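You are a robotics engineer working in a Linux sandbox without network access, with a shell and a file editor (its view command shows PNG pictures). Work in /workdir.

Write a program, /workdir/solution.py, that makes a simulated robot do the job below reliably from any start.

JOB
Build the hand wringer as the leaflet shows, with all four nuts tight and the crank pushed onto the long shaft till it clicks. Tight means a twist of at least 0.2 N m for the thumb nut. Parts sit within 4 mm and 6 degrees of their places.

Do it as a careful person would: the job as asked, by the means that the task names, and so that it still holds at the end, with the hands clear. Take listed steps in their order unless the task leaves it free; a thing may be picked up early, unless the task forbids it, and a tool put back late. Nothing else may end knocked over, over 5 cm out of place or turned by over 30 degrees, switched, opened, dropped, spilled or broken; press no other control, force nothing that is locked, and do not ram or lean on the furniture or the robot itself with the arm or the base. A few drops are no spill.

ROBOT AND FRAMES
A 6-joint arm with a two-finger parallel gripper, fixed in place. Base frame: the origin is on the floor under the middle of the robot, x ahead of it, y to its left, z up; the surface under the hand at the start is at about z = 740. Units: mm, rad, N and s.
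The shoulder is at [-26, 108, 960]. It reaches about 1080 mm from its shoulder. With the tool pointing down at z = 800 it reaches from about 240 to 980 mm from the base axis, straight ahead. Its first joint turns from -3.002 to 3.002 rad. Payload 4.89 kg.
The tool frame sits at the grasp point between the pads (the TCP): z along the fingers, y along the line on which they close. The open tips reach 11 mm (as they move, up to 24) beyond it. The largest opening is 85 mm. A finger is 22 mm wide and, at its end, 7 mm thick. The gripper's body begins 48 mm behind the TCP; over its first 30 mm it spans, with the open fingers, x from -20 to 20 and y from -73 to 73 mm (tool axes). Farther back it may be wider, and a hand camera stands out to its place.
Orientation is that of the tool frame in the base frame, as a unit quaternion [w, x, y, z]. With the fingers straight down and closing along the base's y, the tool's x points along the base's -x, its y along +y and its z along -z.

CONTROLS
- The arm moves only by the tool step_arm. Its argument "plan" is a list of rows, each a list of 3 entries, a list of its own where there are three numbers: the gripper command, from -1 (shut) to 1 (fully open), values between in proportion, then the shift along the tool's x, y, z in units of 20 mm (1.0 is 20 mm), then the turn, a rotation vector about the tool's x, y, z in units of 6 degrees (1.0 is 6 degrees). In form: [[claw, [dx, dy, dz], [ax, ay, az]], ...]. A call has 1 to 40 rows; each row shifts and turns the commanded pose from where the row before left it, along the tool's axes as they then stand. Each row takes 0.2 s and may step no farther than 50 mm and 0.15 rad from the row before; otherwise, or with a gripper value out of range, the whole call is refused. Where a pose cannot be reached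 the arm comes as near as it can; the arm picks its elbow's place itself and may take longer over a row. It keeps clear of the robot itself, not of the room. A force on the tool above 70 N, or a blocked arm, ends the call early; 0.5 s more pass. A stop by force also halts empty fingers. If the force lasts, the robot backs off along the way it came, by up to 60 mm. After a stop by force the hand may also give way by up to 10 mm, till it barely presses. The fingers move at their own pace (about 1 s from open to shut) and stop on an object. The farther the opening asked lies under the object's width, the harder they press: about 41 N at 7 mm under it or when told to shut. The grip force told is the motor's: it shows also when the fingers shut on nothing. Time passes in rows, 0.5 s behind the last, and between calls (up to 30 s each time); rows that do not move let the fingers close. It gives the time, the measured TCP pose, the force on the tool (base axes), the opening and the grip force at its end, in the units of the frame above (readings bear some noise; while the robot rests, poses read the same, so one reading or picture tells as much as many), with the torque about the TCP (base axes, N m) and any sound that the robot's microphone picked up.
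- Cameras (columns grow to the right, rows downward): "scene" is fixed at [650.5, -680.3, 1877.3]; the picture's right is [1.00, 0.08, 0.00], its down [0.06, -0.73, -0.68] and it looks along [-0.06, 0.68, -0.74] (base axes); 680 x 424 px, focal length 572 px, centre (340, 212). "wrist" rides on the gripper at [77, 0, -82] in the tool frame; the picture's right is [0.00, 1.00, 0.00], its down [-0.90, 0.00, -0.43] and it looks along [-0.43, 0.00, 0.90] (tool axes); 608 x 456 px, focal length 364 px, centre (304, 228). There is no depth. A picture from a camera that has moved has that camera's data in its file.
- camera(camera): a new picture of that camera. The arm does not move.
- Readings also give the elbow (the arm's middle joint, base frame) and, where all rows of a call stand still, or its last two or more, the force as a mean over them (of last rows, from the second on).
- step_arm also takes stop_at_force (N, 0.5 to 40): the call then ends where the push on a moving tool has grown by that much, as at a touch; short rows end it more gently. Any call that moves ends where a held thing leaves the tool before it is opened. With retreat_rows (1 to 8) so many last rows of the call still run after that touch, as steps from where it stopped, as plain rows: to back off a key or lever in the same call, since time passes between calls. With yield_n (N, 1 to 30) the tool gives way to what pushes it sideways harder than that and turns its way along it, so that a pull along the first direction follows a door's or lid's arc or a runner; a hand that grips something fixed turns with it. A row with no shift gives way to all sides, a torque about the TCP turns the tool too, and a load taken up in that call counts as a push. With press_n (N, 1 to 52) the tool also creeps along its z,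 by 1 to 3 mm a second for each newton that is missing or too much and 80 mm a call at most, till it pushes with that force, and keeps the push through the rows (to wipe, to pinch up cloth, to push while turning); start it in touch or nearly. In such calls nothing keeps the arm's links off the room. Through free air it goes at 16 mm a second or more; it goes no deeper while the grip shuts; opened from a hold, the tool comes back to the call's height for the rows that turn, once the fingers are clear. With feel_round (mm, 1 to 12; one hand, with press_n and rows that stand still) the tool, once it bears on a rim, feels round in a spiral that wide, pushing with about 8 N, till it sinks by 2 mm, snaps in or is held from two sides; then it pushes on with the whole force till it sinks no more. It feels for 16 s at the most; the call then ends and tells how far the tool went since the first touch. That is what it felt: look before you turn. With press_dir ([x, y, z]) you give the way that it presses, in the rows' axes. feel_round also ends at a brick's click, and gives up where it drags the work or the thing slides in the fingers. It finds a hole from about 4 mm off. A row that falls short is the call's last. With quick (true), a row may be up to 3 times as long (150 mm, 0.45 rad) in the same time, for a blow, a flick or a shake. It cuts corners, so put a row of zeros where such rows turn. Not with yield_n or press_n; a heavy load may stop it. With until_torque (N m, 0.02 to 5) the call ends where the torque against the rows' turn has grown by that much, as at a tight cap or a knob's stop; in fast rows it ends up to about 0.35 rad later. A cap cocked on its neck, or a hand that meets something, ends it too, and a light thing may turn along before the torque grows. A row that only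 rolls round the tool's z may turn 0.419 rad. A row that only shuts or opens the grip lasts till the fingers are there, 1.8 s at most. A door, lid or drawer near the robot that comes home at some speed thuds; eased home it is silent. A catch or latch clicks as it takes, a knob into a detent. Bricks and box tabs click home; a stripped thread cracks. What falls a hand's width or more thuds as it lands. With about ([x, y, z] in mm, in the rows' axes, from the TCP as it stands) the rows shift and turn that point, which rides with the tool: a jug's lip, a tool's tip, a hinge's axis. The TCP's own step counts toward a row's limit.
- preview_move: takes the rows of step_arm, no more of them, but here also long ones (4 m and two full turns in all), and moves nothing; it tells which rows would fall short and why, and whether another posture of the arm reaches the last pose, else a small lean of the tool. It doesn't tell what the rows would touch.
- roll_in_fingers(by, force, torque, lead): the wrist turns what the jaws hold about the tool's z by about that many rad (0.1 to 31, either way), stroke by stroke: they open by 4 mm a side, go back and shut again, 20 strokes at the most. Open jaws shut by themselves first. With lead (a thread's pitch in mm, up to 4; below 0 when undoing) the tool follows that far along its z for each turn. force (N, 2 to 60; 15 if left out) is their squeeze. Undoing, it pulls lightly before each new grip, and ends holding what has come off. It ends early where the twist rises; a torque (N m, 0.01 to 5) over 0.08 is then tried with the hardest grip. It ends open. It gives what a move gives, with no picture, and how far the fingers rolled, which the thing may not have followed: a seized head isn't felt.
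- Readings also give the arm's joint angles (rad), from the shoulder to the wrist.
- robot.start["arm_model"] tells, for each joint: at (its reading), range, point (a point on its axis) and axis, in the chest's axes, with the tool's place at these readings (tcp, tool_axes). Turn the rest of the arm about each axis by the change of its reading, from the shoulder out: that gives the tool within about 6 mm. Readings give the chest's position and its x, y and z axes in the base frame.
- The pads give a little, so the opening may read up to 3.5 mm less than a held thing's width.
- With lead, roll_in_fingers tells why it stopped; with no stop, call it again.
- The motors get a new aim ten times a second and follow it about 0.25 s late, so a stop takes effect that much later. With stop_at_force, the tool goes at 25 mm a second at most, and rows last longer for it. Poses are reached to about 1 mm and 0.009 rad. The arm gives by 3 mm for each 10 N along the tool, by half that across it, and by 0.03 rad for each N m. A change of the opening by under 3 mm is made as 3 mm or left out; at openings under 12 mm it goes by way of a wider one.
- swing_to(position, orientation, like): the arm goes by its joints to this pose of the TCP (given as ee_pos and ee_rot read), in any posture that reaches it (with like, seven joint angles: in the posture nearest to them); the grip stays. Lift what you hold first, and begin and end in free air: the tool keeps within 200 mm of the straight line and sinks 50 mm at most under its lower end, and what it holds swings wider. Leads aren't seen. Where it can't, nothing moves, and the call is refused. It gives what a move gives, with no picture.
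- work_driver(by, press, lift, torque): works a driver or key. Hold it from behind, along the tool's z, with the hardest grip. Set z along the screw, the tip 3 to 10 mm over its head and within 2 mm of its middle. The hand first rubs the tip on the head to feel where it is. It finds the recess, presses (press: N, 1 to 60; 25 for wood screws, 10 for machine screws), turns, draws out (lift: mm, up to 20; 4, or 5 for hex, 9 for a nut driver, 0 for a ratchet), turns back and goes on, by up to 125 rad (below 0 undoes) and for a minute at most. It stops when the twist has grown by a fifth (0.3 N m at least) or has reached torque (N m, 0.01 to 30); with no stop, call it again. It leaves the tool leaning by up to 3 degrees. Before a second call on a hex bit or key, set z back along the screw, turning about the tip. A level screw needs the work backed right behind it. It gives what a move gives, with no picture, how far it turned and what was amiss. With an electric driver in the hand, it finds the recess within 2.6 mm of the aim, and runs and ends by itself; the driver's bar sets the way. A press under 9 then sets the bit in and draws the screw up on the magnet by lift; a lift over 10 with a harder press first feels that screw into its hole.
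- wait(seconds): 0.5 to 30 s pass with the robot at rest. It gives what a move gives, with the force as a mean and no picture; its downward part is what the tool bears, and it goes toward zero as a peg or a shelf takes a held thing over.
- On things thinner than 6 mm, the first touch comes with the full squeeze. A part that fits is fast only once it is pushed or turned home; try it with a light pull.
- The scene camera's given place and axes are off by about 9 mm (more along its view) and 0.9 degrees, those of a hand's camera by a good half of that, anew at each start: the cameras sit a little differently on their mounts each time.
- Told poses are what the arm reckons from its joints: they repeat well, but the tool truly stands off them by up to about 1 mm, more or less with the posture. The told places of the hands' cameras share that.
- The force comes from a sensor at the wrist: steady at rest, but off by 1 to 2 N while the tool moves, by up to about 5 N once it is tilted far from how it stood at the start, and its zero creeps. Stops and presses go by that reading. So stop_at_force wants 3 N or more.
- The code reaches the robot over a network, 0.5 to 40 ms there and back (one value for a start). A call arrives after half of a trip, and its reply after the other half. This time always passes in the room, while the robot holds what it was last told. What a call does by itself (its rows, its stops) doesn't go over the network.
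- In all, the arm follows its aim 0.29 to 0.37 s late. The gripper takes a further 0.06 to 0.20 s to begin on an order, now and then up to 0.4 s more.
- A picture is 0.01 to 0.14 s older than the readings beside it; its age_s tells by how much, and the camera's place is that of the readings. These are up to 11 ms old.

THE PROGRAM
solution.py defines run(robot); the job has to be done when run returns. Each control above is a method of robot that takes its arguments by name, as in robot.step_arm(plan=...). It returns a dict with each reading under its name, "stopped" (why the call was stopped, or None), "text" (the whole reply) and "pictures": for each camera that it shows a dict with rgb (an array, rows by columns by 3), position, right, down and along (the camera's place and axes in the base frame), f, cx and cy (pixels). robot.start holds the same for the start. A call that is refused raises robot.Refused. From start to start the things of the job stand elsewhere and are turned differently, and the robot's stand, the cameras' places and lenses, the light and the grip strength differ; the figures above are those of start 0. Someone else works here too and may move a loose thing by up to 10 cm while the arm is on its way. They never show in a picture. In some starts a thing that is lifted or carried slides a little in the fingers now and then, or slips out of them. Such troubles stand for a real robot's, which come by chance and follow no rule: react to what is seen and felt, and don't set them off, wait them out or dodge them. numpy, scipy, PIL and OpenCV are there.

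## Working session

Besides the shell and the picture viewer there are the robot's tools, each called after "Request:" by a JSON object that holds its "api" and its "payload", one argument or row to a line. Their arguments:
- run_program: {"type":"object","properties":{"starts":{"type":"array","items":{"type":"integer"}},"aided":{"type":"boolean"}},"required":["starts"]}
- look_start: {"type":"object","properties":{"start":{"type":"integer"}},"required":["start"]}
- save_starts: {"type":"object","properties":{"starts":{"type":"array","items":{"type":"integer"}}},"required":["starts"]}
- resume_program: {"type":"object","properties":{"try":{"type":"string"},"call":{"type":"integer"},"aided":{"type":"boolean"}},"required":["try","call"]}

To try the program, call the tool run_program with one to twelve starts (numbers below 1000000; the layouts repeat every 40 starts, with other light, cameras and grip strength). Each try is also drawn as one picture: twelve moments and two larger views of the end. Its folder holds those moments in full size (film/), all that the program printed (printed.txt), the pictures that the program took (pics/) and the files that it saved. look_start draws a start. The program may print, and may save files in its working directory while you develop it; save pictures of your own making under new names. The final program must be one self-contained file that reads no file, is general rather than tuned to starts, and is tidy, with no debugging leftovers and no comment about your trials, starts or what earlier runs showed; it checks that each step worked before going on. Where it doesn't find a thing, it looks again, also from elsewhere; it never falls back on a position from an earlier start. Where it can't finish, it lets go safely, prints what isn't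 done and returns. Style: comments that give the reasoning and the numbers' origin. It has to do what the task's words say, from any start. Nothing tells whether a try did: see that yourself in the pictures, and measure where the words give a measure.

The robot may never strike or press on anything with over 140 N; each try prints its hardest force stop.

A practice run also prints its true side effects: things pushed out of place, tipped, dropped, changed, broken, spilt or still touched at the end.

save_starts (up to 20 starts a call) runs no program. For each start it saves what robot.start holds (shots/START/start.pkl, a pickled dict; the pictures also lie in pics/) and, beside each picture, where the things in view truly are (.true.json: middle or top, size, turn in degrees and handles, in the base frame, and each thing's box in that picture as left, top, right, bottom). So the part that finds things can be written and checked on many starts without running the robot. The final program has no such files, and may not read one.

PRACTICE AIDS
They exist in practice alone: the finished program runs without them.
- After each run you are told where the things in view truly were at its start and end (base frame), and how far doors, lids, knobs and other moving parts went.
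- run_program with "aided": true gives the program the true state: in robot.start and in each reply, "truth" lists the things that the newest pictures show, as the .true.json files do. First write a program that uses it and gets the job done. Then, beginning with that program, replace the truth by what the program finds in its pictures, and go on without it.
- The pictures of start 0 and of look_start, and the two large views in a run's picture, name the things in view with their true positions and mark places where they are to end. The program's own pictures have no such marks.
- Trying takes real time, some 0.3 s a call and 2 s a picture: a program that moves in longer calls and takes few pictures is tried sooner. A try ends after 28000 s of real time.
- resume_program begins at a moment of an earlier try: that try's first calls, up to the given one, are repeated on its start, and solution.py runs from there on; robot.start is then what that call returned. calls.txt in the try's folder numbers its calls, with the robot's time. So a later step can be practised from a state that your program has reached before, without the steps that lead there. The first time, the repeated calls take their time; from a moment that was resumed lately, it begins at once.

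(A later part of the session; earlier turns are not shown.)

```bash
cd /workdir && cat src/60_bench.py src/70_holds.py
```

```text
# --------------------------------------------------------------------------------------------
# The bench: what is where, and the looking that keeps this true
# --------------------------------------------------------------------------------------------

# Where the survey looks, in the frame's axes: x, y and the heading of the view (0: to the back).
# Different headings turn the camera about, which is what shows the error of its mount.
SURVEY = [(0, -60, 0), (-330, -60, 0), (-180, -120, -75), (-220, 230, 0), (40, 60, -130),
          (330, -120, 0), (330, 130, 0), (250, -40, 80)]
SECOND_SURVEY = [(-450, -150, 40), (-100, -250, 0), (200, -260, 0), (520, -150, 0), (500, 120, 40),
                 (150, 230, 30), (-60, 150, 60), (-350, 120, -40), (0, 0, 90)]
FOUND = 0.55  # share of edges: true fits have 0.6 to 0.85, false ones stay under 0.55
SURE = 0.63  # the same from close by, where true fits have 0.66 or more
# How much better a part has to fit upright than upside down. A collar or a groove on top adds
# edges, so only their absence tells: an upright nut leads by 0.2 or more, one on its head by
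# nothing; an upright lower block leads by nothing, one upside down by -0.17.
UPRIGHT_LEAD = {"nut": 0.1, "lower block": -0.09}
ALL_ROUND = np.arange(0, 2 * np.pi, rad(4))


def upright(T):
    """The base frame's axes at the origin of a pose, as a pose in that one's frame."""
    return pose(T[:3, :3].T, (0, 0, 0))


class Bench:
    def __init__(self, robot):
        self.robot, self.arm, self.mount = robot, Arm(robot), Mount()
        self.table, self.off_table, self.things, self.frame = TABLE_Z, None, [], None
        self.held, self.in_hand = None, None  # the thing in the fingers, its pose in the tool frame
        self.lost_at = None  # where a part was last known that has not been looked for since
        self.floor = TABLE_Z + 290  # above the leaflet, the tallest thing, until all is located
        self.first_view = View(robot.start["pictures"]["wrist"], self.mount, self.arm.T,
                               self.arm.width)
        self.lens = inv(self.arm.T) @ self.first_view.told

    def others(self, *things):
        return [thing for thing in self.things if thing not in things]

    def loose(self, kind):
        return [thing for thing in self.things if thing.loose and thing.kind == kind]

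    def count(self, kind):
        return sum(thing.kind == kind for thing in self.things)

    def missing(self):
        """The kinds of which a part is not accounted for; last the pan, which has no paint."""
        return sorted((kind for kind in KIT if self.count(kind) < KIT[kind]),
                      key=lambda kind: kind == "pan")

    def strike_off(self, thing):
        self.things.remove(thing)
        self.lost_at = thing.middle

    def room(self, *without):
        return Room(self.arm.kinematics, self.others(self.held, *without), self.table, self.floor)

    def inland(self, spots):
        """How far spots lie from the table's edge."""
        return self.off_table.query(spots * (1, 1, 0) + Z * self.table)[0]

    def way_to(self, T):
        """Poses of a clear way to T, or None."""
        arm = self.arm
        room = self.room().using(max(arm.width, arm.opening), self.held and self.held.model,
                                 self.in_hand)
        route = Route(room, arm.aim, T)
        poses = route.low(self.inland) if self.held else None
        if poses is None:
            poses = route.overhead(32 if self.held else 45)
        return None if poses is None else poses + [T]

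    def go(self, T):
        """Moves to a pose on a clear way."""
        way = self.way_to(T)
        if way is None:
            raise Trouble("there is no clear way")
        if not self.arm.follow(way + [T]):
            raise Trouble(f"a move ended early ({self.arm.stopped or 'out of reach'})")

    def picture(self):
        picture = self.robot.camera(camera="wrist")["pictures"]["wrist"]
        if self.held:
            self.held.T = self.arm.T @ self.in_hand
        return View(picture, self.mount, self.arm.T, self.arm.width)

    def look_at(self, target, heading, distance=430):
        """A picture of a spot, as near to this heading and as steep as the reach allows."""
        room = self.room().using(self.arm.opening)
        choices = itertools.product((0, 20, -20, 40, -40, 70, -70, 100, -100), (75, 65, 55, 45),
                                    (0, 40, 90))
        for aside, steep, back in sorted(choices, key=lambda c: abs(c[0]) / 20 - c[1] / 10 + c[2] / 50):
            bearing = turn(Z * (heading + rad(aside)))[:3, :3]
            along, right = bearing @ (np.cos(rad(steep)), 0, -np.sin(rad(steep))), bearing[:, 1]
            T = pose(np.c_[right, np.cross(along, right), along],
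                     target - along * (distance + back)) @ inv(self.lens)
            if room.is_clear(T, 0 if self.floor else 20):
                try:
                    self.go(T)
                    return [self.picture()]
                except Trouble:
                    continue
        return []

    def look_round(self, F, spots):
        return [view for x, y, heading in spots
                for view in self.look_at(carry(F, (x, y, 0)), yaw_of(F) + rad(90 + heading))]

    def facing_robot(self, F):
        """The frame is the same from both sides but for its label, which faces the worker."""
        return F if F[:3, 1] @ (F[:3, 3] - self.arm.kinematics.base) > 0 else F @ turn(Z * np.pi)

    def survey(self):
        """Calibrates the camera and locates everything."""
        # The scene camera is good to some 25 mm: enough to tell where to look.
        scene, frame = View(self.robot.start["pictures"]["scene"]), MODELS["frame"]
        probes = probes_of(frame, np.eye(4))
        F = self.facing_robot(sweep(probes, [scene], [], (flat(550, 0, TABLE_Z, 0), 450, 900),
                                    ALL_ROUND[:45], 1, cell=8.0)[0][0])
        self.arm.opening = FULL_OPENING
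        views = [self.first_view]
        for spots in (SURVEY, SECOND_SURVEY):
            views += self.look_round(F, spots)
            self.table, misfit = calibrate(views, self.mount)
            if misfit < 1 and self.take_stock(views, flat(*F[:2, 3], self.table, yaw_of(F))):
                break
        if self.frame is None or not self.count("leaflet"):
            raise Trouble("the frame or the leaflet is not found")
        self.floor, self.off_table = None, self.map_table(views)

    def map_table(self, views):
        """The spots that may not be table: they neither show its grey nor lie between the things."""
        spots = carry(self.frame.T, grid(np.arange(-720, 720, 15), np.arange(-450, 450, 15), [0]))
        votes = sum(view.sees(spots, self.things)
                    * (2 * sample(view.mask("table"), view.project(spots)[0]) - 1) for view in views)
        corners = np.vstack([carry(thing.T, thing.model.corners) for thing in self.things])
        between = Delaunay(corners[:, :2]).find_simplex(spots[:, :2]) >= 0
        return cKDTree(spots[(votes < 0.5) & ~between])

    def take_stock(self, views, F):
        """Lists all things afresh from the survey's views. Returns whether none is missing."""
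        self.things, self.frame = [], None
        for kind in HOLED.values():  # first, since the green bar would mislead the frame's search
            self.adopt(kind, self.fits(kind, from_holes(kind, views, self.table), views, 2), views)
        poses = sweep(probes_of(MODELS["frame"], np.eye(4)), views, self.things, (F, 120, 120),
                      rad(np.arange(-20, 21, 2)), 3)
        if not self.adopt("frame", self.fits("frame", [T for T, _ in poses], views, 5), views):
            return False
        self.frame = self.things[-1]
        self.search(views, self.work_area())
        self.things += [Thing("cradle", flat(*roller.T[:2, 3], self.table, yaw_of(roller.T)))
                        for kind in ROLLERS for roller in self.loose(kind)]
        poses = sweep(leaflet_probes(), views, self.things,
                      (self.frame.T @ shift((-50, 240, 0)), 550, 170), rad(np.arange(-45, 46, 2)), 5)
        self.adopt("leaflet", self.fits("leaflet", [T for T, _ in poses], views, 6), views)
        return self.count("leaflet") and not self.missing()

    def work_area(self):
        """All of the table that the arm can reach."""
        return self.frame.T @ shift((50, -20, 0)), 640, 360

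    def fixed(self):
        return [thing for thing in self.things if not thing.loose]

    def fits(self, kind, poses, views, reach, freedom=ON_TABLE):
        """(pose, score) of a kind's model, fitted from each pose; the best first."""
        return ranked(fit(MODELS[kind], T, views, self.fixed(), reach, freedom, upright(T))
                      for T in poses)

    def adopt(self, kind, fits, views):
        """Lists the best fits that are good enough. Returns whether there was one."""
        count = len(self.things)
        for T, score in ranked(fits):
            if score < FOUND or self.count(kind) >= KIT.get(kind, 1):
                break
            thing = Thing(kind, T)
            crowded = thing.loose and any(thing.overlaps(other) for other in self.others(self.held)
                                          if other.kind != "cradle")
            if painted(thing.model, T, views, self.fixed()) > 0.4 and not crowded:
                self.things.append(thing)
        return len(self.things) > count

    def traces(self, kind, views, area, fallen, known):
        """Poses in an area at which the views show a part's paints; the clearest first."""
        return [T for T, score in ranked(
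            (T @ rest, score) for rest in rests(kind, fallen)
            for T, score in sweep(probes_of(MODELS[kind], rest), views, known, area, ALL_ROUND, 5))
            if score > 0.25]

    def search(self, views, area, fallen=False):
        """Looks for the missing parts in an area of the views."""
        for kind in self.missing():
            poses = from_holes(kind, views, self.table) if kind in HOLED.values() else []
            poses = [T for T in poses if all(gap(T, thing.T)[0] > 5 for thing in self.things)]
            poses += self.traces(kind, views, area, fallen, self.things)
            fits = self.fits(kind, poses, views, 5)
            if fallen:  # it may lie on the plate or on another part, if that fits clearly better
                poses += [up(T, PLATE_TOP) for T in poses]
                fits += [(T, score - 0.06) for T, score in self.fits(kind, poses, views, 5, ANYHOW)]
            self.adopt(kind, fits, views)

    def suspects(self, kind, views, area, count):
        """The clearest traces of a part: on the bare table, in the frame, and up on the stack."""
        level = LEVEL[kind] + MODELS[kind].corners[:, 2].min()
        beside = [thing for thing in self.things if thing.kind not in ("frame", "pan")]
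        alike = [thing for thing in self.things if thing.kind == kind]
        return [T for where, known in ((area, self.things), (area, beside),
                                       ((up(self.frame.T, level), 140, 50), alike))
                for T in self.traces(kind, views, where, True, known)[:count]]

    def search_askew(self, views, area):
        """Looks for missing parts that lean on something or lie in the frame: fits from tilts
        and heights picked at random, then from ever nearer to the best of those."""
        generator = np.random.default_rng(0)
        for kind in self.missing():
            model, poses, fits = MODELS[kind], self.suspects(kind, views, area, 3), []
            for spread in (1.0, 0.6, 0.3):
                starts = []
                for T in poses * 12:
                    middle = carry(T, model.middle)
                    tilt = min(0.3, 20 / model.size) * generator.normal(0, spread, 3) * (1, 1, 0.3)
                    offset = generator.normal(0, spread ** 2, 3) * (5, 5, 10)
                    T = shift(middle + offset) @ turn(tilt) @ shift(-middle) @ T
                    sunk = self.table - carry(T, model.corners)[:, 2].min()
                    starts.append(up(T, 2 * max(sunk, 0)))
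                fits = ranked(fits + self.fits(kind, starts, views, 5, ANYHOW))
                poses = [T for T, _ in fits[:3]]
            self.adopt(kind, [(T, score - 0.06) for T, score in fits], views)

    def shows(self, view, thing):
        """Whether a view shows enough of a thing, and steeply enough (33 degrees) to locate it."""
        points = carry(thing.T, thing.model.skin[0][::7])
        return (unit(view.eye - thing.middle)[2] > 0.55
                and view.sees(points, self.others(thing)).mean() > 0.45)

    def refit(self, thing, T, views):
        """Fits a thing anew as it lies in T. A round one that stands level has no yaw to find."""
        spins = thing.kind in ("nut", "buffer") and abs(T[2, 2]) > 0.95
        freedom = ON_TABLE[:5] + (0,) if spins else ON_TABLE
        return fit(thing.model, T, views, self.others(thing), 2.0, freedom, upright(T))

    def review(self, views):
        """Checks the loose things that the views show: refines them, or strikes them off."""
        for thing in [thing for thing in self.others(self.held) if thing.loose]:
            good = [view for view in views if self.shows(view, thing)]
            if good:
                T, score = self.refit(thing, thing.T, good)
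                paint = painted(thing.model, T, good, self.others(thing))  # unsure in the hand's shade
                if score > FOUND + (-0.1 if paint > 0.3 else 0.05):
                    thing.T = T
                else:
                    self.strike_off(thing)

    def check_way_up(self, thing, views):
        """From afar, a nut or a lower block looks much the same upside down; a close view tells."""
        if thing.kind in UPRIGHT_LEAD:
            now = self.refit(thing, thing.T, views)[1]
            T, score = self.refit(thing, thing.T @ up(turn(Y * np.pi), HEIGHT[thing.kind]), views)
            if score > max(now + UPRIGHT_LEAD[thing.kind] * T[2, 2], FOUND):
                thing.T = T

    def look_down_at(self, spot, aside, distance):
        """A picture of a spot, looking outwards from the robot but for an angle."""
        outwards = np.arctan2(*(spot - self.arm.kinematics.base)[1::-1])
        return self.look_at(spot, outwards + aside, distance)

    def look_closely(self, spot):
        """Looks for the missing parts round a spot, from three sides."""
        area = flat(*spot[:2], self.table, 0), 220, 220
        distance = 310 + max((MODELS[kind].size for kind in self.missing()), default=0)
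        views = [view for aside in rad([-75, 0, 75])
                 for view in self.look_down_at(spot, aside, distance)]
        if views:
            self.review(views)
            self.search(views, area, fallen=True)
            self.search_askew(views, area)

    def find_again(self):
        """Looks where a part was lost, then everywhere, till none is missing."""
        self.arm.opening, views, area = FULL_OPENING, [], self.work_area()
        if self.lost_at is not None:
            self.look_closely(np.r_[self.lost_at[:2], self.table])
        for spots in (SURVEY, SECOND_SURVEY):
            if self.missing():
                views += self.look_round(self.frame.T, spots)
                self.review(views)
                self.search(views, area, fallen=True)
            for kind in self.missing():
                for T in self.suspects(kind, views, area, 1):
                    if kind in self.missing():
                        self.look_closely(T[:3, 3])
        self.lost_at = None
# --------------------------------------------------------------------------------------------
# Ways to hold the parts, and their places
# --------------------------------------------------------------------------------------------

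PINCH = 6.0  # the pads bear on a part about this far behind their tips
LENGTH = {**dict.fromkeys(BLOCKS, 72.0), "buffer": 22.0, "nut": 25.5}  # along the part's x
# Leaning outwards gains some 4 mm of reach for each degree.
LEANS = rad([0] + [sign * angle for angle in (6, 12, 18, 24, 30, 40, 50, 60) for sign in (1, -1)])


class Hold:
    """The tool's pose in a part's frame, for a grip at a spot with the pads closing along across."""

    margin = 1.5  # the gap that the hand keeps to other things

    def __init__(self, spot, across, width, lean=0.0, ground=0.0, cost=0.0, spare=16.0, down=-Z):
        """ground: what lies under the pads, as a height against down. spare: extra opening."""
        rotation = np.c_[np.cross(across, down), across, down] @ turn(Y * lean)[:3, :3]
        # The lowest corner of the 22 mm wide pads stays 2.5 mm off the ground.
        lowest = -down @ spot - PINCH * np.cos(lean) - 11 * abs(np.sin(lean))
        spot = spot - down * max(ground + 2.5 - lowest, 0)
        self.T = pose(rotation, spot - rotation[:, 2] * (tip_reach(width) - PINCH))
        self.width, self.opening = width, min(width + spare, FULL_OPENING)
        self.lean, self.across, self.cost = lean, across, cost + abs(lean)

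    def tips(self, T):
        """The height of the pads' lowest corner, with the part at T."""
        corners = grid((-11, 11), np.array([-0.5, 0.5]) * (self.opening + 14), [tip_reach(self.width)])
        return carry(T @ self.T, corners)[:, 2].min()


def holds_on(kind):
    """Yields (a turn of the part, a hold on the part so turned)."""
    same = np.eye(4)
    for lean in LEANS:
        if kind in ("nut", "buffer"):
            # A high grip passes over the frame's plate where a part lies close to it.
            for ground, spare, cost in ((0, 16, 0), (0, 8, 0.15), (PLATE_TOP, 10, 0.5)):
                hold = Hold(Z * 10, Y, LENGTH[kind], lean, ground, cost, spare)
                if ground and abs(lean) > rad(13):
                    continue
                for yaw in np.arange(0, 2 * np.pi, rad(15)):
                    yield turn(Z * yaw), hold
        if kind == "upper block":  # by its pin, which leaves the hand any yaw and the arm higher
            for yaw in np.arange(0, 2 * np.pi, rad(30)):
                yield same, Hold(Z * (HEIGHT[kind] + 8), carry(turn(Z * yaw), X), 7.0, lean,
                                 HEIGHT[kind], cost=1.0)
        for side in (1, -1):
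            if kind in BLOCKS:
                for z, cost in ((max(HEIGHT[kind] - 16, 10.5), 0), (HEIGHT[kind] - 1, 0.25)):
                    # A leaning hand grips off the middle, so that its palm stays between the studs.
                    along = -side * np.clip(75 * np.tan(lean), -14, 14)
                    for spare, tight in ((16, 0), (7, 0.1)):
                        yield same, Hold(X * along + Z * z, side * Y, 20, lean, cost=cost + tight,
                                         spare=spare)
                    # By an end; also askew, where the pads turn the block square as they shut.
                    for along, skew in itertools.product((-27, 27), rad([0, 12, -12, 24, -24])):
                        yield (shift(X * along) @ turn(Z * skew) @ shift(-X * along),
                               Hold(X * along + Z * z, side * Y, 20, lean, spare=9 + 40 * abs(skew),
                                    cost=cost + 0.4 + 4 * abs(skew)))
                    yield same, Hold(Z * z, side * X, LENGTH[kind], lean, cost=cost + 0.2)
            elif kind in ROLLERS:
                # Off the middle towards the camera's end, so that the camera sees that end.
                for roll in rad([0, 10, -10, 20, -20]):
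                    yield turn(X * roll), Hold(-side * 14 * X - 6 * Z, side * Y, 44, lean, -22,
                                               abs(roll), spare=14)
            elif kind == "top bar":
                for along, cost in ((32, 0), (0, 0.3), (-32, 0.6), (60, 0.7), (-60, 0.9)):
                    yield same, Hold(-side * along * X + 8.5 * Z, side * Y, 30.5, lean, cost=cost)
            elif kind == "pan":
                # By a wall: in its middle, off it, or aslant, where the pads tip the pan up.
                for wall, (along, tip) in itertools.product(
                        (48.5 * Y, -48.5 * Y, 78.5 * X, -78.5 * X),
                        ((0, 0), (25, 0), (-25, 0), (0, rad(8)), (0, rad(16)))):
                    edge = np.cross(Z, unit(wall))
                    yield (shift(wall) @ turn(edge * tip) @ shift(-wall),
                           Hold(wall + along * edge + 14 * Z, side * abs(unit(wall)), PAN_WALL, lean, 3.5,
                                0.2 * abs(edge[1]) + abs(along) / 50 + 3 * tip, spare=20))
            elif kind == "crank":  # it may lie on either side; by the hub, or by the arm's middle
                for way in (1, -1):
                    for spot, across, width, cost in ((X * 5.5, Z, 21.6, 0),
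                                                      ((23.75, 0, -33), X, CRANK_PLATE, 0.2)):
                        yield same, Hold(np.array(spot), way * across, width, lean, -10.8, cost,
                                         spare=12, down=side * Y)


def turning_holds(kind, before, after):
    """Yields the holds in which a part can be turned about its x from one tilt to another: the
    hand leans one way as it takes the part, and the other way as it sets it down."""
    asides = LEANS[abs(LEANS) + abs(before - after) / 2 < rad(60)]
    offsets = grid(np.arange(-8, 8.5, 0.5), [0], np.arange(0, -15, -0.5))
    depth = np.minimum(PINCH + offsets[:, 2], 11 - abs(offsets[:, 0]))  # of the grip in the pads
    for aside, side in itertools.product(asides, (1, -1)):
        down = carry(turn(-X * ((before + after) / 2 + aside)), -Z)
        hold = Hold(Z * (HEIGHT[kind] / 2 + 2), side * X, LENGTH[kind], ground=-99, spare=12, down=down)
        # The leaning pads have to give way to the table, yet cover the part's middle, or it squirts
        # out. To allow that, their corner may land 2 mm ahead of the part when it is set down.
        corners = offsets[:, None] + grid((-11, 11), [0], [tip_reach(hold.width)])
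        first, then = (carry(lying(kind, tilt) @ hold.T, corners)[..., 2].min(1)
                       for tilt in (before, after))
        merit = np.minimum(depth, 4) + 0.3 * np.minimum(then, 2) - 0.01 * np.linalg.norm(offsets, axis=1)
        hold.T = hold.T @ shift(offsets[np.where((first > 1.5) & (then > -2), merit, -99).argmax()])
        yield hold


def chance_holds(thing, count=6000):
    """Yields holds picked at random on a small part: on any two opposite faces, anywhere on them
    and at any lean. Some of them may reach into a corner where the usual ones do not."""
    kind, generator = thing.kind, np.random.default_rng(0)
    half = np.array([LENGTH[kind], 20 if kind in BLOCKS else LENGTH[kind], HEIGHT[kind]]) / 2
    for _ in range(count):
        k = generator.integers(3)
        across = np.eye(3)[k] * generator.choice((-1, 1))
        # The pads reach 6 mm beyond the spot and 11 mm to its sides, so a spot on the edge will do.
        spot = generator.uniform(-half, half) * (1 - abs(across))
        if kind not in BLOCKS:  # what is round is held across any diameter, and through its axis
            across = carry(turn(Z * generator.uniform(0, np.pi)), across)
            spot = Z * spot[2] + np.cross(across, Z) * generator.uniform(-2, 2)
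        sink = np.cross(across, np.cross(across, thing.T[2, :3]))
        if np.linalg.norm(sink) < np.cos(rad(40)):
            continue
        hold = Hold(spot + Z * half[2], across, 2 * half[k], generator.normal(0, 0.5), -99,
                    spare=generator.uniform(6, 14), down=unit(sink))
        hold.margin = -1.5  # as a last resort the fingers may brush past; their way in is felt
        on_pin = kind == "upper block" and k == 2 and abs(inv(hold.T)[0, 3]) < 17
        if not on_pin:
            yield hold


HOLDS = {kind: list(holds_on(kind)) for kind in KIT}


class Place:
    """Where a part belongs and how it gets there, in the frame's axes."""

    def __init__(self, name, kind, x=0.0, y=0.0):
        self.name, self.kind = name, kind
        self.thing, self.done = None, False  # the part that was put in; whether it was seen to sit
        self.T = flat(x, y, LEVEL[kind], np.pi / 2 if kind in BLOCKS else 0)
        self.axis = X if kind == "crank" else Z  # heights over the seat count along it
        # The heights at which the part may catch, and where its way in begins: clear of the studs,
        # but for the pan, which goes in between them, and the crank, which has to leave the shaft's
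        # end in view.
        tips, shoulder = STUD_TOP - LEVEL[kind], SHOULDER - LEVEL[kind]
        self.ledges = {"pan": [], "buffer": [PIN_HEIGHT], "nut": [tips], "crank": [BORE_DEPTH],
                       **dict.fromkeys(ROLLERS, [])}.get(kind, [tips, shoulder])
        self.above = {"pan": 75, "crank": BORE_DEPTH + 25,
                      **dict.fromkeys(ROLLERS, tips + 22)}.get(kind, tips + 16)
        # How far a nut has been screwed down, and the hand's yaw in which the pads lie flat on it.
        self.turned, self.flats = 0.0, None

    def poses(self, F):
        """All the poses in the base frame that come to the same."""
        steps = {"drive roller": 1, "nut": 12, "crank": 36}.get(self.kind, 2)
        first = turn(Z * np.pi / 2) if self.kind == "buffer" else np.eye(4)  # pads between the studs
        return [F @ self.T @ first @ turn(self.axis * 2 * np.pi * i / steps) for i in range(steps)]

    def suits(self, hold):
        """Whether the part can be put in with this hold at all."""
        if self.kind in BLOCKS:  # only a nearly upright hand over the middle fits between the studs
            palm = carry(hold.T, -Z * 63)
            return abs(hold.lean) < rad(13) and hold.width == 20 and abs(palm[0]) < 4
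        if self.kind == "crank":  # by the hub, with the camera on the handle's side
            return hold.T[0, 0] > 0.9 and hold.across[0] == 0
        return self.kind not in ("buffer", "nut") or abs(hold.lean) < rad(21)


def leaflet_order():
    """Steps 2 to 10 of the leaflet; step 1 is the frame, which stands ready."""
    def pair(kind):
        return [Place(f"{name} {kind}", kind, x) for name, x in (("left", -STUD_X), ("right", STUD_X))]

    # The nuts go on crosswise, so that the bar comes down level.
    nuts = [Place(f"{row} {side} nut", "nut", x * STUD_X, y * STUD_Y) for row, side, x, y in (
        ("back", "left", -1, 1), ("front", "right", 1, -1), ("back", "right", 1, 1),
        ("front", "left", -1, -1))]
    return [Place("drip pan", "pan"), *pair("lower block"), Place("drive roller", "drive roller"),
            *pair("middle block"), Place("pressure roller", "pressure roller"), *pair("upper block"),
            *pair("buffer"), Place("top bar", "top bar"), *nuts,
            Place("crank", "crank", SHAFT_END - BORE_DEPTH)]
```

```bash
cd /workdir && cat src/80_choose.py src/85_handle.py src/99_run.py; ls dev; cat dev/run_dev.py dev/full.py dev/nolow.py
```

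```text
# --------------------------------------------------------------------------------------------
# Choosing a hold
# --------------------------------------------------------------------------------------------

STAND_OFF = 75.0  # from this far back the camera sees a whole block past the fingers
STUD_ROOM = 78.0  # the studs pass beside the fingers up to here behind the TCP


class Planner(Bench):
    def __init__(self, robot):
        super().__init__(robot)
        self.places = leaflet_order()
        self.failed = []  # the tool's poses in grips that did not work

    def can_take(self, room, T, hold):
        """Whether the hand gets to this grip on a part at T, and away with the part."""
        grip = T @ hold.T
        if self.arm.kinematics.joints(grip) is None or any(
                np.all(np.less(gap(grip, failed), (3, 0.1))) for failed in self.failed):
            return False
        opened, shut = room.using(hold.opening), room.using(hold.width)
        return (all(opened.is_clear(back(grip, d), hold.margin + d / 12) for d in (0, 15, 35, STAND_OFF))
                and all(shut.is_clear(up(grip, d), hold.margin) for d in (0, 15, LIFT)))

    def axis_of(self, place):
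        return self.frame.T[:3, :3] @ place.axis

    def lowest(self, place, tool):
        """How far above its seat a part is let go."""
        if place.kind in BLOCKS:  # lower down, the studs would meet the hand
            return max(self.table + STUD_TOP - STUD_ROOM - tool[2, 3], 0.0)
        # A nut finds its thread best by itself, and so does the pan its place between the ribs.
        return {"nut": THREAD + 4.5, "pan": RIB_HEIGHT}.get(place.kind, 0.0)

    def way_out(self, place, tool):
        """Where the hand goes from a part that it has put in."""
        return back(tool, 40) if place.kind == "crank" else up(tool, place.above + 5)

    def can_put(self, room, place, tool, leeway=0.0):
        """Whether the hand gets in to this pose, in which the part is seated, and out again."""
        # The blocks' guide is the studs themselves; the hand passes them by a millimetre or two.
        need = (-2 if place.kind in BLOCKS else 2.5) - leeway
        return (all(room.is_clear(up(tool, h, self.axis_of(place)), need, leeway / 40)
                    for h in np.linspace(self.lowest(place, tool), place.above, 5))
                and room.is_clear(self.way_out(place, tool), 5 - leeway, leeway / 40))

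    def goal_for(self, room, place, hold):
        """The pose of the place that the hand best reaches with this hold, or None."""
        if not place.suits(hold):
            return None
        room = room.using(hold.width + 8)
        goals = [goal for goal in place.poses(self.frame.T) if self.can_put(room, place, goal @ hold.T)]

        def cost(goal):  # the wrist little turned; the crank's arm hanging as low as may be
            return 0.1 * abs(self.arm.kinematics.joints(goal @ hold.T, 0.2)[5]) - goal[2, 2]

        return min(goals, key=cost, default=None)

    def options(self, things):
        """(thing, its pose, hold) for all holds in reach: upright ones first, and those that
        turn the wrist least."""
        kinematics, options = self.arm.kinematics, []
        for thing in things:
            for turned, hold in [] if thing.tumbled else HOLDS[thing.kind]:
                q = kinematics.joints(thing.T @ turned @ hold.T)
                if q is not None:
                    options.append((hold.cost + 0.03 * abs(q[5]), (thing, thing.T @ turned, hold)))
        return [option for _, option in sorted(options, key=lambda option: option[0])]

    def plan(self, place):
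        """(thing, its pose, hold, goal) to bring a part straight to a place, or None."""
        room = lru_cache(maxsize=None)(self.room)
        goal = lru_cache(maxsize=None)(lambda thing, hold: self.goal_for(room(thing), place, hold))
        for thing, T, hold in self.options(self.loose(place.kind)):
            if (place.suits(hold) and self.can_take(room(thing), T, hold)
                    and goal(thing, hold) is not None):
                return thing, T, hold, goal(thing, hold)
        return None

    def stack_before(self, place):
        """The parts that are still to go in ahead of a place, as they will sit."""
        return [Thing(other.kind, self.frame.T @ other.T)
                for other in self.places[:self.places.index(place)] if other.thing is None]

    def stranded(self):
        """Yields (thing, place) for the parts that the growing stack would put out of reach."""
        for kind, place in {place.kind: place for place in self.places}.items():
            room = Room(self.arm.kinematics, self.fixed() + self.stack_before(place), self.table)
            for thing in self.loose(kind):
                if not any(self.can_take(room, T, hold) for _, T, hold in self.options([thing])):
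                    yield thing, place

    def plan_move(self, thing, place):
        """(thing, its pose, hold, spot) to move a part to where its place's hold gets at it, or None."""
        room = self.room(thing)
        later = Room(self.arm.kinematics, self.others(thing) + self.stack_before(place), self.table)
        fits = lru_cache(maxsize=None)(lambda hold: self.goal_for(later, place, hold) is not None)
        wanted = sorted(((turned, hold) for turned, hold in HOLDS[thing.kind]
                         if hold.cost < 0.6 and fits(hold)), key=lambda pair: pair[1].cost)
        handy = lru_cache(maxsize=None)(lambda i: any(
            self.can_take(later, spots[i] @ turned, hold) for turned, hold in wanted[:24]))
        spots = list(self.free_spots(later, thing.kind, thing.T)) if wanted else []
        takeable = (option for option in self.options([thing]) if self.can_take(room, *option[1:]))
        for _, T, hold in itertools.islice(takeable, 12):
            for i, spot in enumerate(spots):
                if self.can_take(room, spot, hold) and handy(i):
                    return thing, T, hold, spot
        return None

    def plan_righting(self, thing):
        """(thing, its pose, hold, spot) to turn a tumbled part a quarter towards upright, or else
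        to bring it as it lies to where there is room for that; or None."""
        kind, room, tilt = thing.kind, self.room(thing), np.arccos(np.clip(thing.T[2, 2], -1, 1))

        def better(tilt):
            return np.pi / 2 if tilt > rad(135) else 0

        # What lies upside down may be tipped over to either side, and a nut to any side.
        yaws = np.arange(0, 2 * np.pi, rad(20 if kind == "nut" else 180)) if better(tilt) else [0]
        poses = [thing.T @ turn(Z * yaw) for yaw in yaws]
        for after in (better(tilt), tilt):
            # Where the part is not yet upright, the two plainest holds are to do the next turn.
            following = list(turning_holds(kind, after, better(after)))[:2]
            for hold in turning_holds(kind, tilt, after):
                T = next((T for T in poses if self.can_take(room, T, hold)), None)
                spots = [] if T is None else self.free_spots(room, kind, T @ turn(X * (after - tilt)))
                for spot in spots:
                    if self.can_take(room, spot, hold) and (
                            not after or any(self.can_take(room, spot, other) for other in following)):
                        return thing, T, hold, spot
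        return None

    def plan_rescue(self, thing):
        """(thing, its pose, hold, spot) to bring a small part to a free spot as it lies, in any
        hold at all; or None."""
        room = self.room(thing)

        def works(T, hold):
            return hold.tips(T) > self.table + 1.5 and self.can_take(room, T, hold)

        def merit(hold):  # room for the hand, and a grip near the part's middle
            pads = carry(hold.T, Z * (tip_reach(hold.width) - PINCH))
            return (room.using(hold.opening).clearance(thing.T @ hold.T, enough=5)
                    - 0.2 * np.linalg.norm(pads - thing.model.middle))

        holds = list(itertools.islice((h for h in chance_holds(thing) if works(thing.T, h)), 100))
        spots = list(itertools.islice(self.free_spots(room, thing.kind, thing.T), 150))
        return next(((thing, thing.T, hold, spot) for hold in sorted(holds, key=merit, reverse=True)
                     for spot in spots if works(spot, hold)), None)

    def free_spots(self, room, kind, T):
        """Yields poses on the table for a part that lies about as in T: first those that are
        roomy, well in reach, far from the table's edge and near."""
        def spare(points, limit):
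            return np.minimum(*(tree.query(points, distance_upper_bound=limit)[0]
                                for tree in (room.tree, self.off_table))).clip(0, limit)

        model, resting = MODELS[kind], levelled(kind, T)
        spots = carry(self.frame.T, grid(np.arange(-550, 551, 25), np.arange(-250, 251, 25), [0]))
        out = np.linalg.norm((spots - self.arm.kinematics.base)[:, :2], axis=1)
        way = sum(np.linalg.norm(spots - end[:3, 3], axis=1) for end in (T, self.frame.T))
        cost = (np.maximum(abs(out - 650) - 150, 0) / 2 + np.maximum(150 - self.inland(spots), 0) / 3
                + way / 12 - spare(spots + Z * 10, model.size + 60))
        resting[:3, 3] -= (*carry(resting, model.middle)[:2],
                           carry(resting, model.corners)[:, 2].min())
        for i in np.argsort(cost)[:160:2]:
            for yaw in sorted(rad(np.arange(-150, 181, 30)), key=abs):
                spot = flat(*spots[i], yaw) @ resting
                if spare(carry(spot, model.skin[0][::5]), 21).min() > 20:
                    yield spot
# --------------------------------------------------------------------------------------------
# Taking parts and putting them down
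# --------------------------------------------------------------------------------------------

# How far a part may sit from where it was gripped (tool axes): as a rule by the arm's millimetre.
# If it slides, it goes along the pads and turns between them, but hardly any other way.
AS_GRIPPED, SLID = (1, 0.5, 1, 0.01, 0.015, 0.01), (4, 0.5, 4, 0.01, 0.1, 0.01)


class Handler(Planner):
    def fetch(self, place):
        """Takes a part for this place; returns the pose it is to get there. A part that lies too
        far off or too cramped for the hold that its place needs is first moved to a free spot,
        and so is one that the growing stack would put out of reach."""
        for _ in range(14):
            if self.lost_at is not None or not self.loose(place.kind):
                self.find_again()
            if not self.loose(place.kind):
                raise Trouble(f"the {place.kind} is not found")
            if any(self.move(thing, its_place) for thing, its_place in self.stranded()):
                continue
            plan = self.plan(place)
            if plan is not None:
                if self.take(*plan[:3]):
                    return plan[3]
            elif not any(self.move(thing, place) for thing in self.loose(place.kind)):
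                self.failed = []
                self.strike_off(self.loose(place.kind)[0])  # a new look may show it lying otherwise
                raise Trouble(f"no hold on the {place.kind} is in reach")
        raise Trouble(f"the {place.kind} could not be taken")

    def move(self, thing, place):
        """Brings a part to a better spot on the table. Returns False if there is no way to."""
        plan = self.plan_righting(thing) if thing.tumbled else self.plan_move(thing, place)
        if plan is None and thing.kind in LENGTH and not thing.laid:
            plan = self.plan_rescue(thing)
        if plan is not None and self.take(*plan[:3]):
            self.set_down(plan[3])
        return plan is not None

    def take(self, thing, T, hold):
        """Grips and lifts a thing. Returns False, with nothing moved, if the plan is outdated."""
        arm, turned = self.arm, inv(thing.T) @ T
        arm.opening = hold.opening
        self.go(back(T @ hold.T, STAND_OFF))
        views = [self.picture()]
        if not self.shows(views[0], thing):
            views += self.look_down_at(thing.middle, 0, 240)
        self.review(views)
        self.check_way_up(thing, views[-1:])
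        moved, T = np.any(np.greater(gap(T, thing.T @ turned), (1, 0.03))), thing.T @ turned
        if thing not in self.things or (moved and not self.can_take(self.room(thing), T, hold)):
            return False
        self.lay, thing.T, grip = thing.T, T, T @ hold.T
        self.go(back(grip, STAND_OFF))
        # All of the way in is felt, since somebody may move a thing at any moment.
        if not (arm.line(grip, step=5, stop_at_force=8) and self.shut_on(thing, hold)):
            arm.line(back(grip, STAND_OFF))
            self.failed.append(grip)
            self.strike_off(thing)
            raise Trouble(f"the fingers did not get hold of the {thing.kind}")
        if not arm.line(up(grip, LIFT), step=7, stop_at_force=25):
            raise Trouble(f"the {thing.kind} did not come up ({arm.stopped})")
        return True

    def shut_on(self, thing, hold):
        """Shuts the fingers, and opens them again unless they stop at the thing's width."""
        arm = self.arm
        arm.set_opening(max(hold.width - 9, 0))  # the full squeeze
        arm.rest()
        # Rubber gives by 4 mm; on nothing, the fingers go on to the opening asked.
        if not max(hold.width - 6, 0.8) < arm.width < hold.width + 2.5:
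            arm.set_opening(hold.opening)
            return False
        self.held, self.hold = thing, hold
        self.in_hand, arm.grasp = inv(arm.T) @ thing.T, arm.width
        return True

    def measure(self, view):
        """Finds how the held part sits in the fingers."""
        held = self.held
        pads = view.tool @ shift(Z * (tip_reach(self.hold.width) - PINCH))

        def fitted(swing, reach, freedom):
            T = pads @ turn(Y * swing) @ inv(pads) @ held.T
            return fit(held.model, T, [view], (), reach, freedom, inv(T) @ pads)

        # One view tells little along its line of sight, so a slide has to fit clearly better.
        T, score = fitted(0, 1.5, AS_GRIPPED)
        score += 0.04
        for swing in rad([0, 6, -6, 13, -13, 20, -20, 28, -28]):
            if swing == 0 or score < 0.64:
                T, score = best_of([(T, score), fitted(swing, 3.0, SLID)])
        if score < FOUND - 0.05:
            raise Trouble(f"the {held.kind} is not seen in the fingers")
        held.T, self.in_hand = T, inv(view.tool) @ T

    def let_go(self, spare=10):
        self.arm.set_opening(min(self.hold.width + spare, FULL_OPENING))
        self.arm.rest(2)
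        self.held, self.in_hand = None, None

    def set_down(self, spot):
        """Puts the held part on the table."""
        arm, thing = self.arm, self.held
        self.go(up(spot @ inv(self.in_hand), LIFT))
        with contextlib.suppress(Trouble):  # the table is felt in any case
            self.measure(self.picture())
        tool = spot @ inv(self.in_hand)
        if arm.line(up(tool, 8), step=6, stop_at_force=6):
            arm.line(up(tool, -3), step=1, stop_at_force=4)
        thing.T, thing.laid = spot, True
        self.let_go(self.hold.opening - self.hold.width)
        arm.line(back(arm.aim, 45))

    def put_aside(self):
        """Puts the held part on any free spot, lying as it did before it was taken."""
        room = self.room()
        hand = room.using(self.hold.opening)
        for spot in self.free_spots(room, self.held.kind, self.lay):
            tool = spot @ inv(self.in_hand)
            if (hand.is_clear(tool, 1.5) and hand.is_clear(back(tool, 45), 5)
                    and self.way_to(up(tool, LIFT))):
                return self.set_down(spot)
        raise Trouble(f"there is no free spot for the {self.held.kind}")

    def free_hand(self):
        """After trouble: puts a part that is still held on the table, or strikes off a fallen one."""
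        if self.held and self.arm.grasp:
            with contextlib.suppress(Slip):
                self.put_aside()
        if self.held:
            self.held.T = self.arm.T @ self.in_hand
            self.strike_off(self.held)
            self.held, self.in_hand = None, None
            self.arm.line(up(self.arm.aim, 40), step=8, stop_at_force=10)
def run(robot):
    builder = Builder(robot)
    try:
        builder.build()
    except Trouble as trouble:
        print(f"Stopping, since {trouble}.")
    builder.withdraw()
    undone = builder.undone()
    print("Not done: " + "; ".join(undone) + "." if undone else "The wringer is built.")
askew.pkl
askew.py
ba0.pkl
ba0.py
base.py
drops.py
dry.py
exp1.py
exp2.py
exp3.py
exp4.py
exp5.py
exp6.py
exp7.py
full.py
gain.py
holes.py
inhand.py
inject.py
jit.py
lib.py
mk.sh
mklayouts.py
mkstates.py
mont.py
montage.py
nolow.pkl
nolow.py
probe.py
replay.py
rescue.py
run_dev.py
stat.py
stat2.py
stock0.pkl
stock12.pkl
stock13.pkl
stock16.pkl
stock26.pkl
stock29.pkl
stock3.pkl
stock30.pkl
stock34.pkl
stock37.pkl
stock4.pkl
stock6.pkl
sub.py
surv.py
survey_run.py
t1.py
t10.py
t11.py
t12.py
t13.py
t14.py
t15.py
t16.py
t17.py
t18.py
t19.py
t2.py
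t20.py
t21.py
t22.py
t23.py
t24.py
t3.py
t30.py
t31.py
t32.py
t33.py
t34.py
t35.py
t36.py
t37.py
t38.py
t4.py
t40.py
t41.py
t42.py
t43.py
t44.py
t45.py
t46.py
t47.py
t48.py
t49.py
t5.py
t6.py
t7.py
t8.py
t9.py
top.py
tri.py
tumble.py
import pickle,time,os
LOG=open('log.txt','w')
def log(*a,**k):
    print(*a,file=LOG,flush=True,**k)
np.set_printoptions(precision=2,suppress=True,linewidth=170)
class Spy:
    def __init__(s,r): s.r=r; s.start=r.start; s.Refused=r.Refused; s.n=0; s.pics=0; SPY.append(s)
    def __getattr__(s,name):
        f=getattr(s.r,name)
        def g(**k):
            o=f(**k); s.n+=1
            if name=='camera': s.pics+=1; log(f'#{s.n} camera {s.pics}'); return o
            kk={a:b for a,b in k.items() if a!='plan'}
            extra=[l for l in o['text'].split('\n') if not l.startswith(('clock','ee_','contact_force','torque:','grip_width','finger_force','joint','elbow','chest','mean force'))]
            extra=' | '.join(extra).replace('the force on the tool changed by as much as was asked; the commanded pose now lies on the row\'s line, as far along as the tool got','F')
            log(f'#{s.n} t{o["clock"]:.0f}',name[:4],len(k.get('plan',[])),kk or '',np.round(o['ee_pos'],1),'F',np.round(o.get('mean force') or o['contact_force'],1),'M',np.round(o['torque'],2),'w',o['grip_width'],o['finger_force'],extra,end=' ' if name=='step_arm' else '\n')
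            return o
        return g
_print=print
def print(*a,**k):
    if 'file' in k: return _print(*a,**k)
    log(*a)
    if not str(a[0]).startswith(' '): _print(f'[{SPY[0].n if SPY else 0}]',*a)
SPY=[]
def overlay(view,things,sc=1.5):
    im=cv2.resize(view.rgb,None,fx=sc,fy=sc,interpolation=cv2.INTER_CUBIC)
    for model,T,others in things:
        c=Contour(model,T,view,others,0.3)
        if len(c.place):
            for p,q in zip(c.pixels,c.pull(T,0.25)[1]):
                cv2.circle(im,tuple(np.round(((p+0.5)*sc-0.5)*16).astype(int)),12,(0,255,255) if q>0.4 else (255,0,255),-1,cv2.LINE_AA,4)
    return im
_fit=fit; _picture=Bench.picture; SHOT={}; FITS={}
def fit(model,T,views,others=(),*a,**k):
    T2,sc=_fit(model,T,views,others,*a,**k)
    if len(views)==1 and hasattr(views[0],'no'):
        n=views[0].no; [FITS.pop(k) for k in list(FITS) if k!=n]; name=[kk for kk,m in MODELS.items() if m is model]
        FITS.setdefault(n,[]).append((model,T2,[copy.copy(o) for o in others]))
        log('      fit',n,name,round(sc,2),'d',np.round(views[0].tool[:3,:3].T@(T2[:3,3]-T[:3,3]),2),np.round(np.degrees(views[0].tool[:3,:3].T@rotvec(T2@inv(T))),2))
        cv2.imwrite(f'fit{n:03d}.jpg',overlay(views[0],FITS[n])[...,::-1])
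    return T2,sc
def picture(self):
    v=_picture(self); v.no=self.robot.pics
    pickle.dump(dict(rgb=v.rgb,told=v.told,tool=v.tool,opening=v.opening,focal=v.focal,centre=v.centre,error=v.mount.error),open(f'v{self.robot.pics:03d}.pkl','wb'))
    return v
Bench.picture=picture
def save_state(b,name):
    places=b.places
    th=[(t.kind,t.T,t.loose) for t in b.things]
    pickle.dump(dict(n=b.robot.n,things=th,error=b.mount.error,table=b.table,off=b.off_table.data,lens=b.lens,K=b.arm.kinematics.__dict__,aim=b.arm.aim,opening=b.arm.opening,
       turned=[p.turned for p in places],places=[b.things.index(p.thing) if p.thing in b.things else None for p in places]),open(name,'wb'))
    log('STATE',name,'after call',b.robot.n)
def load_state(robot,path):
    d=pickle.load(open(path,'rb')); b=Builder.__new__(Builder); b.robot=robot
    a=Arm.__new__(Arm); a.robot=robot; a.kinematics=Kinematics.__new__(Kinematics); a.kinematics.__dict__.update(d['K']); a.read(robot.start); a.aim=d["aim"]; a.doubt=np.diag(Arm.NOISE**2)/6; a.opening=d['opening']; a.grasp=None; a.heard=''; b.arm=a
    b.mount=Mount(); b.mount.error=d['error']; b.table=d['table']; b.off_table=cKDTree(d['off']); b.lens=d['lens']; b.floor=None; b.held=b.in_hand=b.lost_at=None; b.failed=[]
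    b.things=[]
    for k,T,l in d['things']:
        t=Thing(k,T); t.loose=l; b.things.append(t)
    b.frame=[t for t in b.things if t.kind=='frame'][0]; places=leaflet_order()
    for p,i in zip(places,d['places']): p.thing=None if i is None else b.things[i]; p.done=i is not None
    for p,t in zip(places,d.get('turned',[])): p.turned=t
    if places[0].thing: places[0].thing.model=MODELS['open pan']
    b.places=places; robot.n=d['n']; return b
_read=Arm.read; _follow=Arm.follow
def follow(self,poses,**k):
    r=_follow(self,poses,**k); log('err',np.round(self.T[:3,3]-self.aim[:3,3],1),np.round(np.degrees(rotvec(self.T@inv(self.aim))),1)); return r
Arm.follow=follow

_fill=Builder.fill; _tighten=Builder.tighten
def fill(self,place):
    i=self.places.index(place)
    if not os.path.exists(f'state{i}.pkl'): save_state(self,f'state{i}.pkl')
    log('=====',place.name); return _fill(self,place)
def tighten(self,nuts):
    save_state(self,'state_tighten.pkl'); return _tighten(self,nuts)
Builder.fill=fill; Builder.tighten=tighten
_take=Builder.take
def take(self,thing,T,hold):
    log('  TAKE',thing.kind,np.round((inv(self.frame.T)@T)[:3,3]),'lean',round(np.degrees(hold.lean)),'across',hold.across,'cost',round(hold.cost,2))
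    r=_take(self,thing,T,hold)
    if not r: print('take failed',thing.kind)
    return r
Builder.take=take
_set_down=Builder.set_down
def set_down(self,spot):
    print('set down',self.held.kind,np.round((inv(self.frame.T)@spot)[:2,3])); return _set_down(self,spot)
Builder.set_down=set_down

_seated=Builder.is_seated; _best=best_of; LAST=[None]
def best_of(f):
    LAST[0]=_best(f); return LAST[0]
def is_seated(self,place,thing,goal,guided):
    seat=up(goal,THREAD*(place.kind=='nut')); n=self.robot.pics
    try: r=_seated(self,place,thing,goal,guided)
    finally:
        T,s=LAST[0]; log('   check',place.name,np.round(twist(seat,T)[:3],1),np.round(np.degrees(twist(seat,T)[3:]),1),round(s,2),'views',self.robot.pics-n)
    if not r: print('not seated',place.name,np.round(twist(seat,T)[:3],1),round(np.degrees(gap(seat,T)[1]),1),round(s,2))
    return r
Builder.is_seated=is_seated
_screw=Builder.screw
def screw(self,place,angle,firmly):
    r=_screw(self,place,angle,firmly); log('   screw',place.name,r and round(np.degrees(r)),round(place.turned/2/np.pi,2)); return r
Builder.screw=screw
_fc=Builder.find_crank
def find_crank(self,place):
    try: return _fc(self,place)
    finally:
        T,s=LAST[0]; seat=self.frame.T@place.T; print('crank',np.round((inv(seat)@T)[:3,3],1),round(np.degrees(rotvec(inv(seat)@T)[0]),1),round(s,2))
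Builder.find_crank=find_crank
_measure=Builder.measure
def measure(self,view):
    T0=self.held.T; _measure(self,view); T=self.held.T
    log('   MEASURE',self.held.kind,np.round(view.tool[:3,:3].T@(T[:3,3]-T0[:3,3]),1),np.round(np.degrees(view.tool[:3,:3].T@rotvec(T@inv(T0))),1),round(LAST[0][1],2))
Builder.measure=measure
_wiggle=Slide.wiggle
def wiggle(self,radius):
    log('   WIGGLE',self.part.kind,radius,round(self.height,1)); _wiggle(self,radius)
Slide.wiggle=wiggle
_fa=Bench.find_again
def find_again(self):
    m=self.missing(); old=list(self.things); n=self.robot.pics; _fa(self)
    new=[(t.kind,np.round((inv(self.frame.T)@t.T)[:3,3]).tolist(),round(np.degrees(np.arccos(min(t.T[2,2],1))))) for t in self.things if t not in old]
    print('looked for',m,'pics',n+1,self.robot.pics,'found',new,'missing',self.missing())
Bench.find_again=find_again
_run=run
def run(robot):
    import traceback
    t=time.process_time()
    try: _run(Spy(robot))
    except Exception: _print(traceback.format_exc()[-900:])
    _print('calls',SPY[0].n,'pics',SPY[0].pics,'cpu',round(time.process_time()-t))
from dry import *
import dry as D
CASES=[]; _way=Bench.way_to
def way_to(self,T):
    n=len(STAT); r=_way(self,T)
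    if len(STAT)>n and STAT[-1].startswith('NOLOW'):
        CASES.append(dict(K=self.arm.kinematics.__dict__,aim=self.arm.aim,B=T,table=self.table,off=self.off_table.data,lens=self.lens,things=[(t.kind,t.T,t.loose) for t in self.things],held=self.things.index(self.held),in_hand=self.in_hand,width=self.arm.width))
    return r
Bench.way_to=way_to
for f in sys.argv[2:]: dry(pickle.load(open(f,'rb')),f)
pickle.dump(CASES,open(sys.argv[1],'wb'))
```

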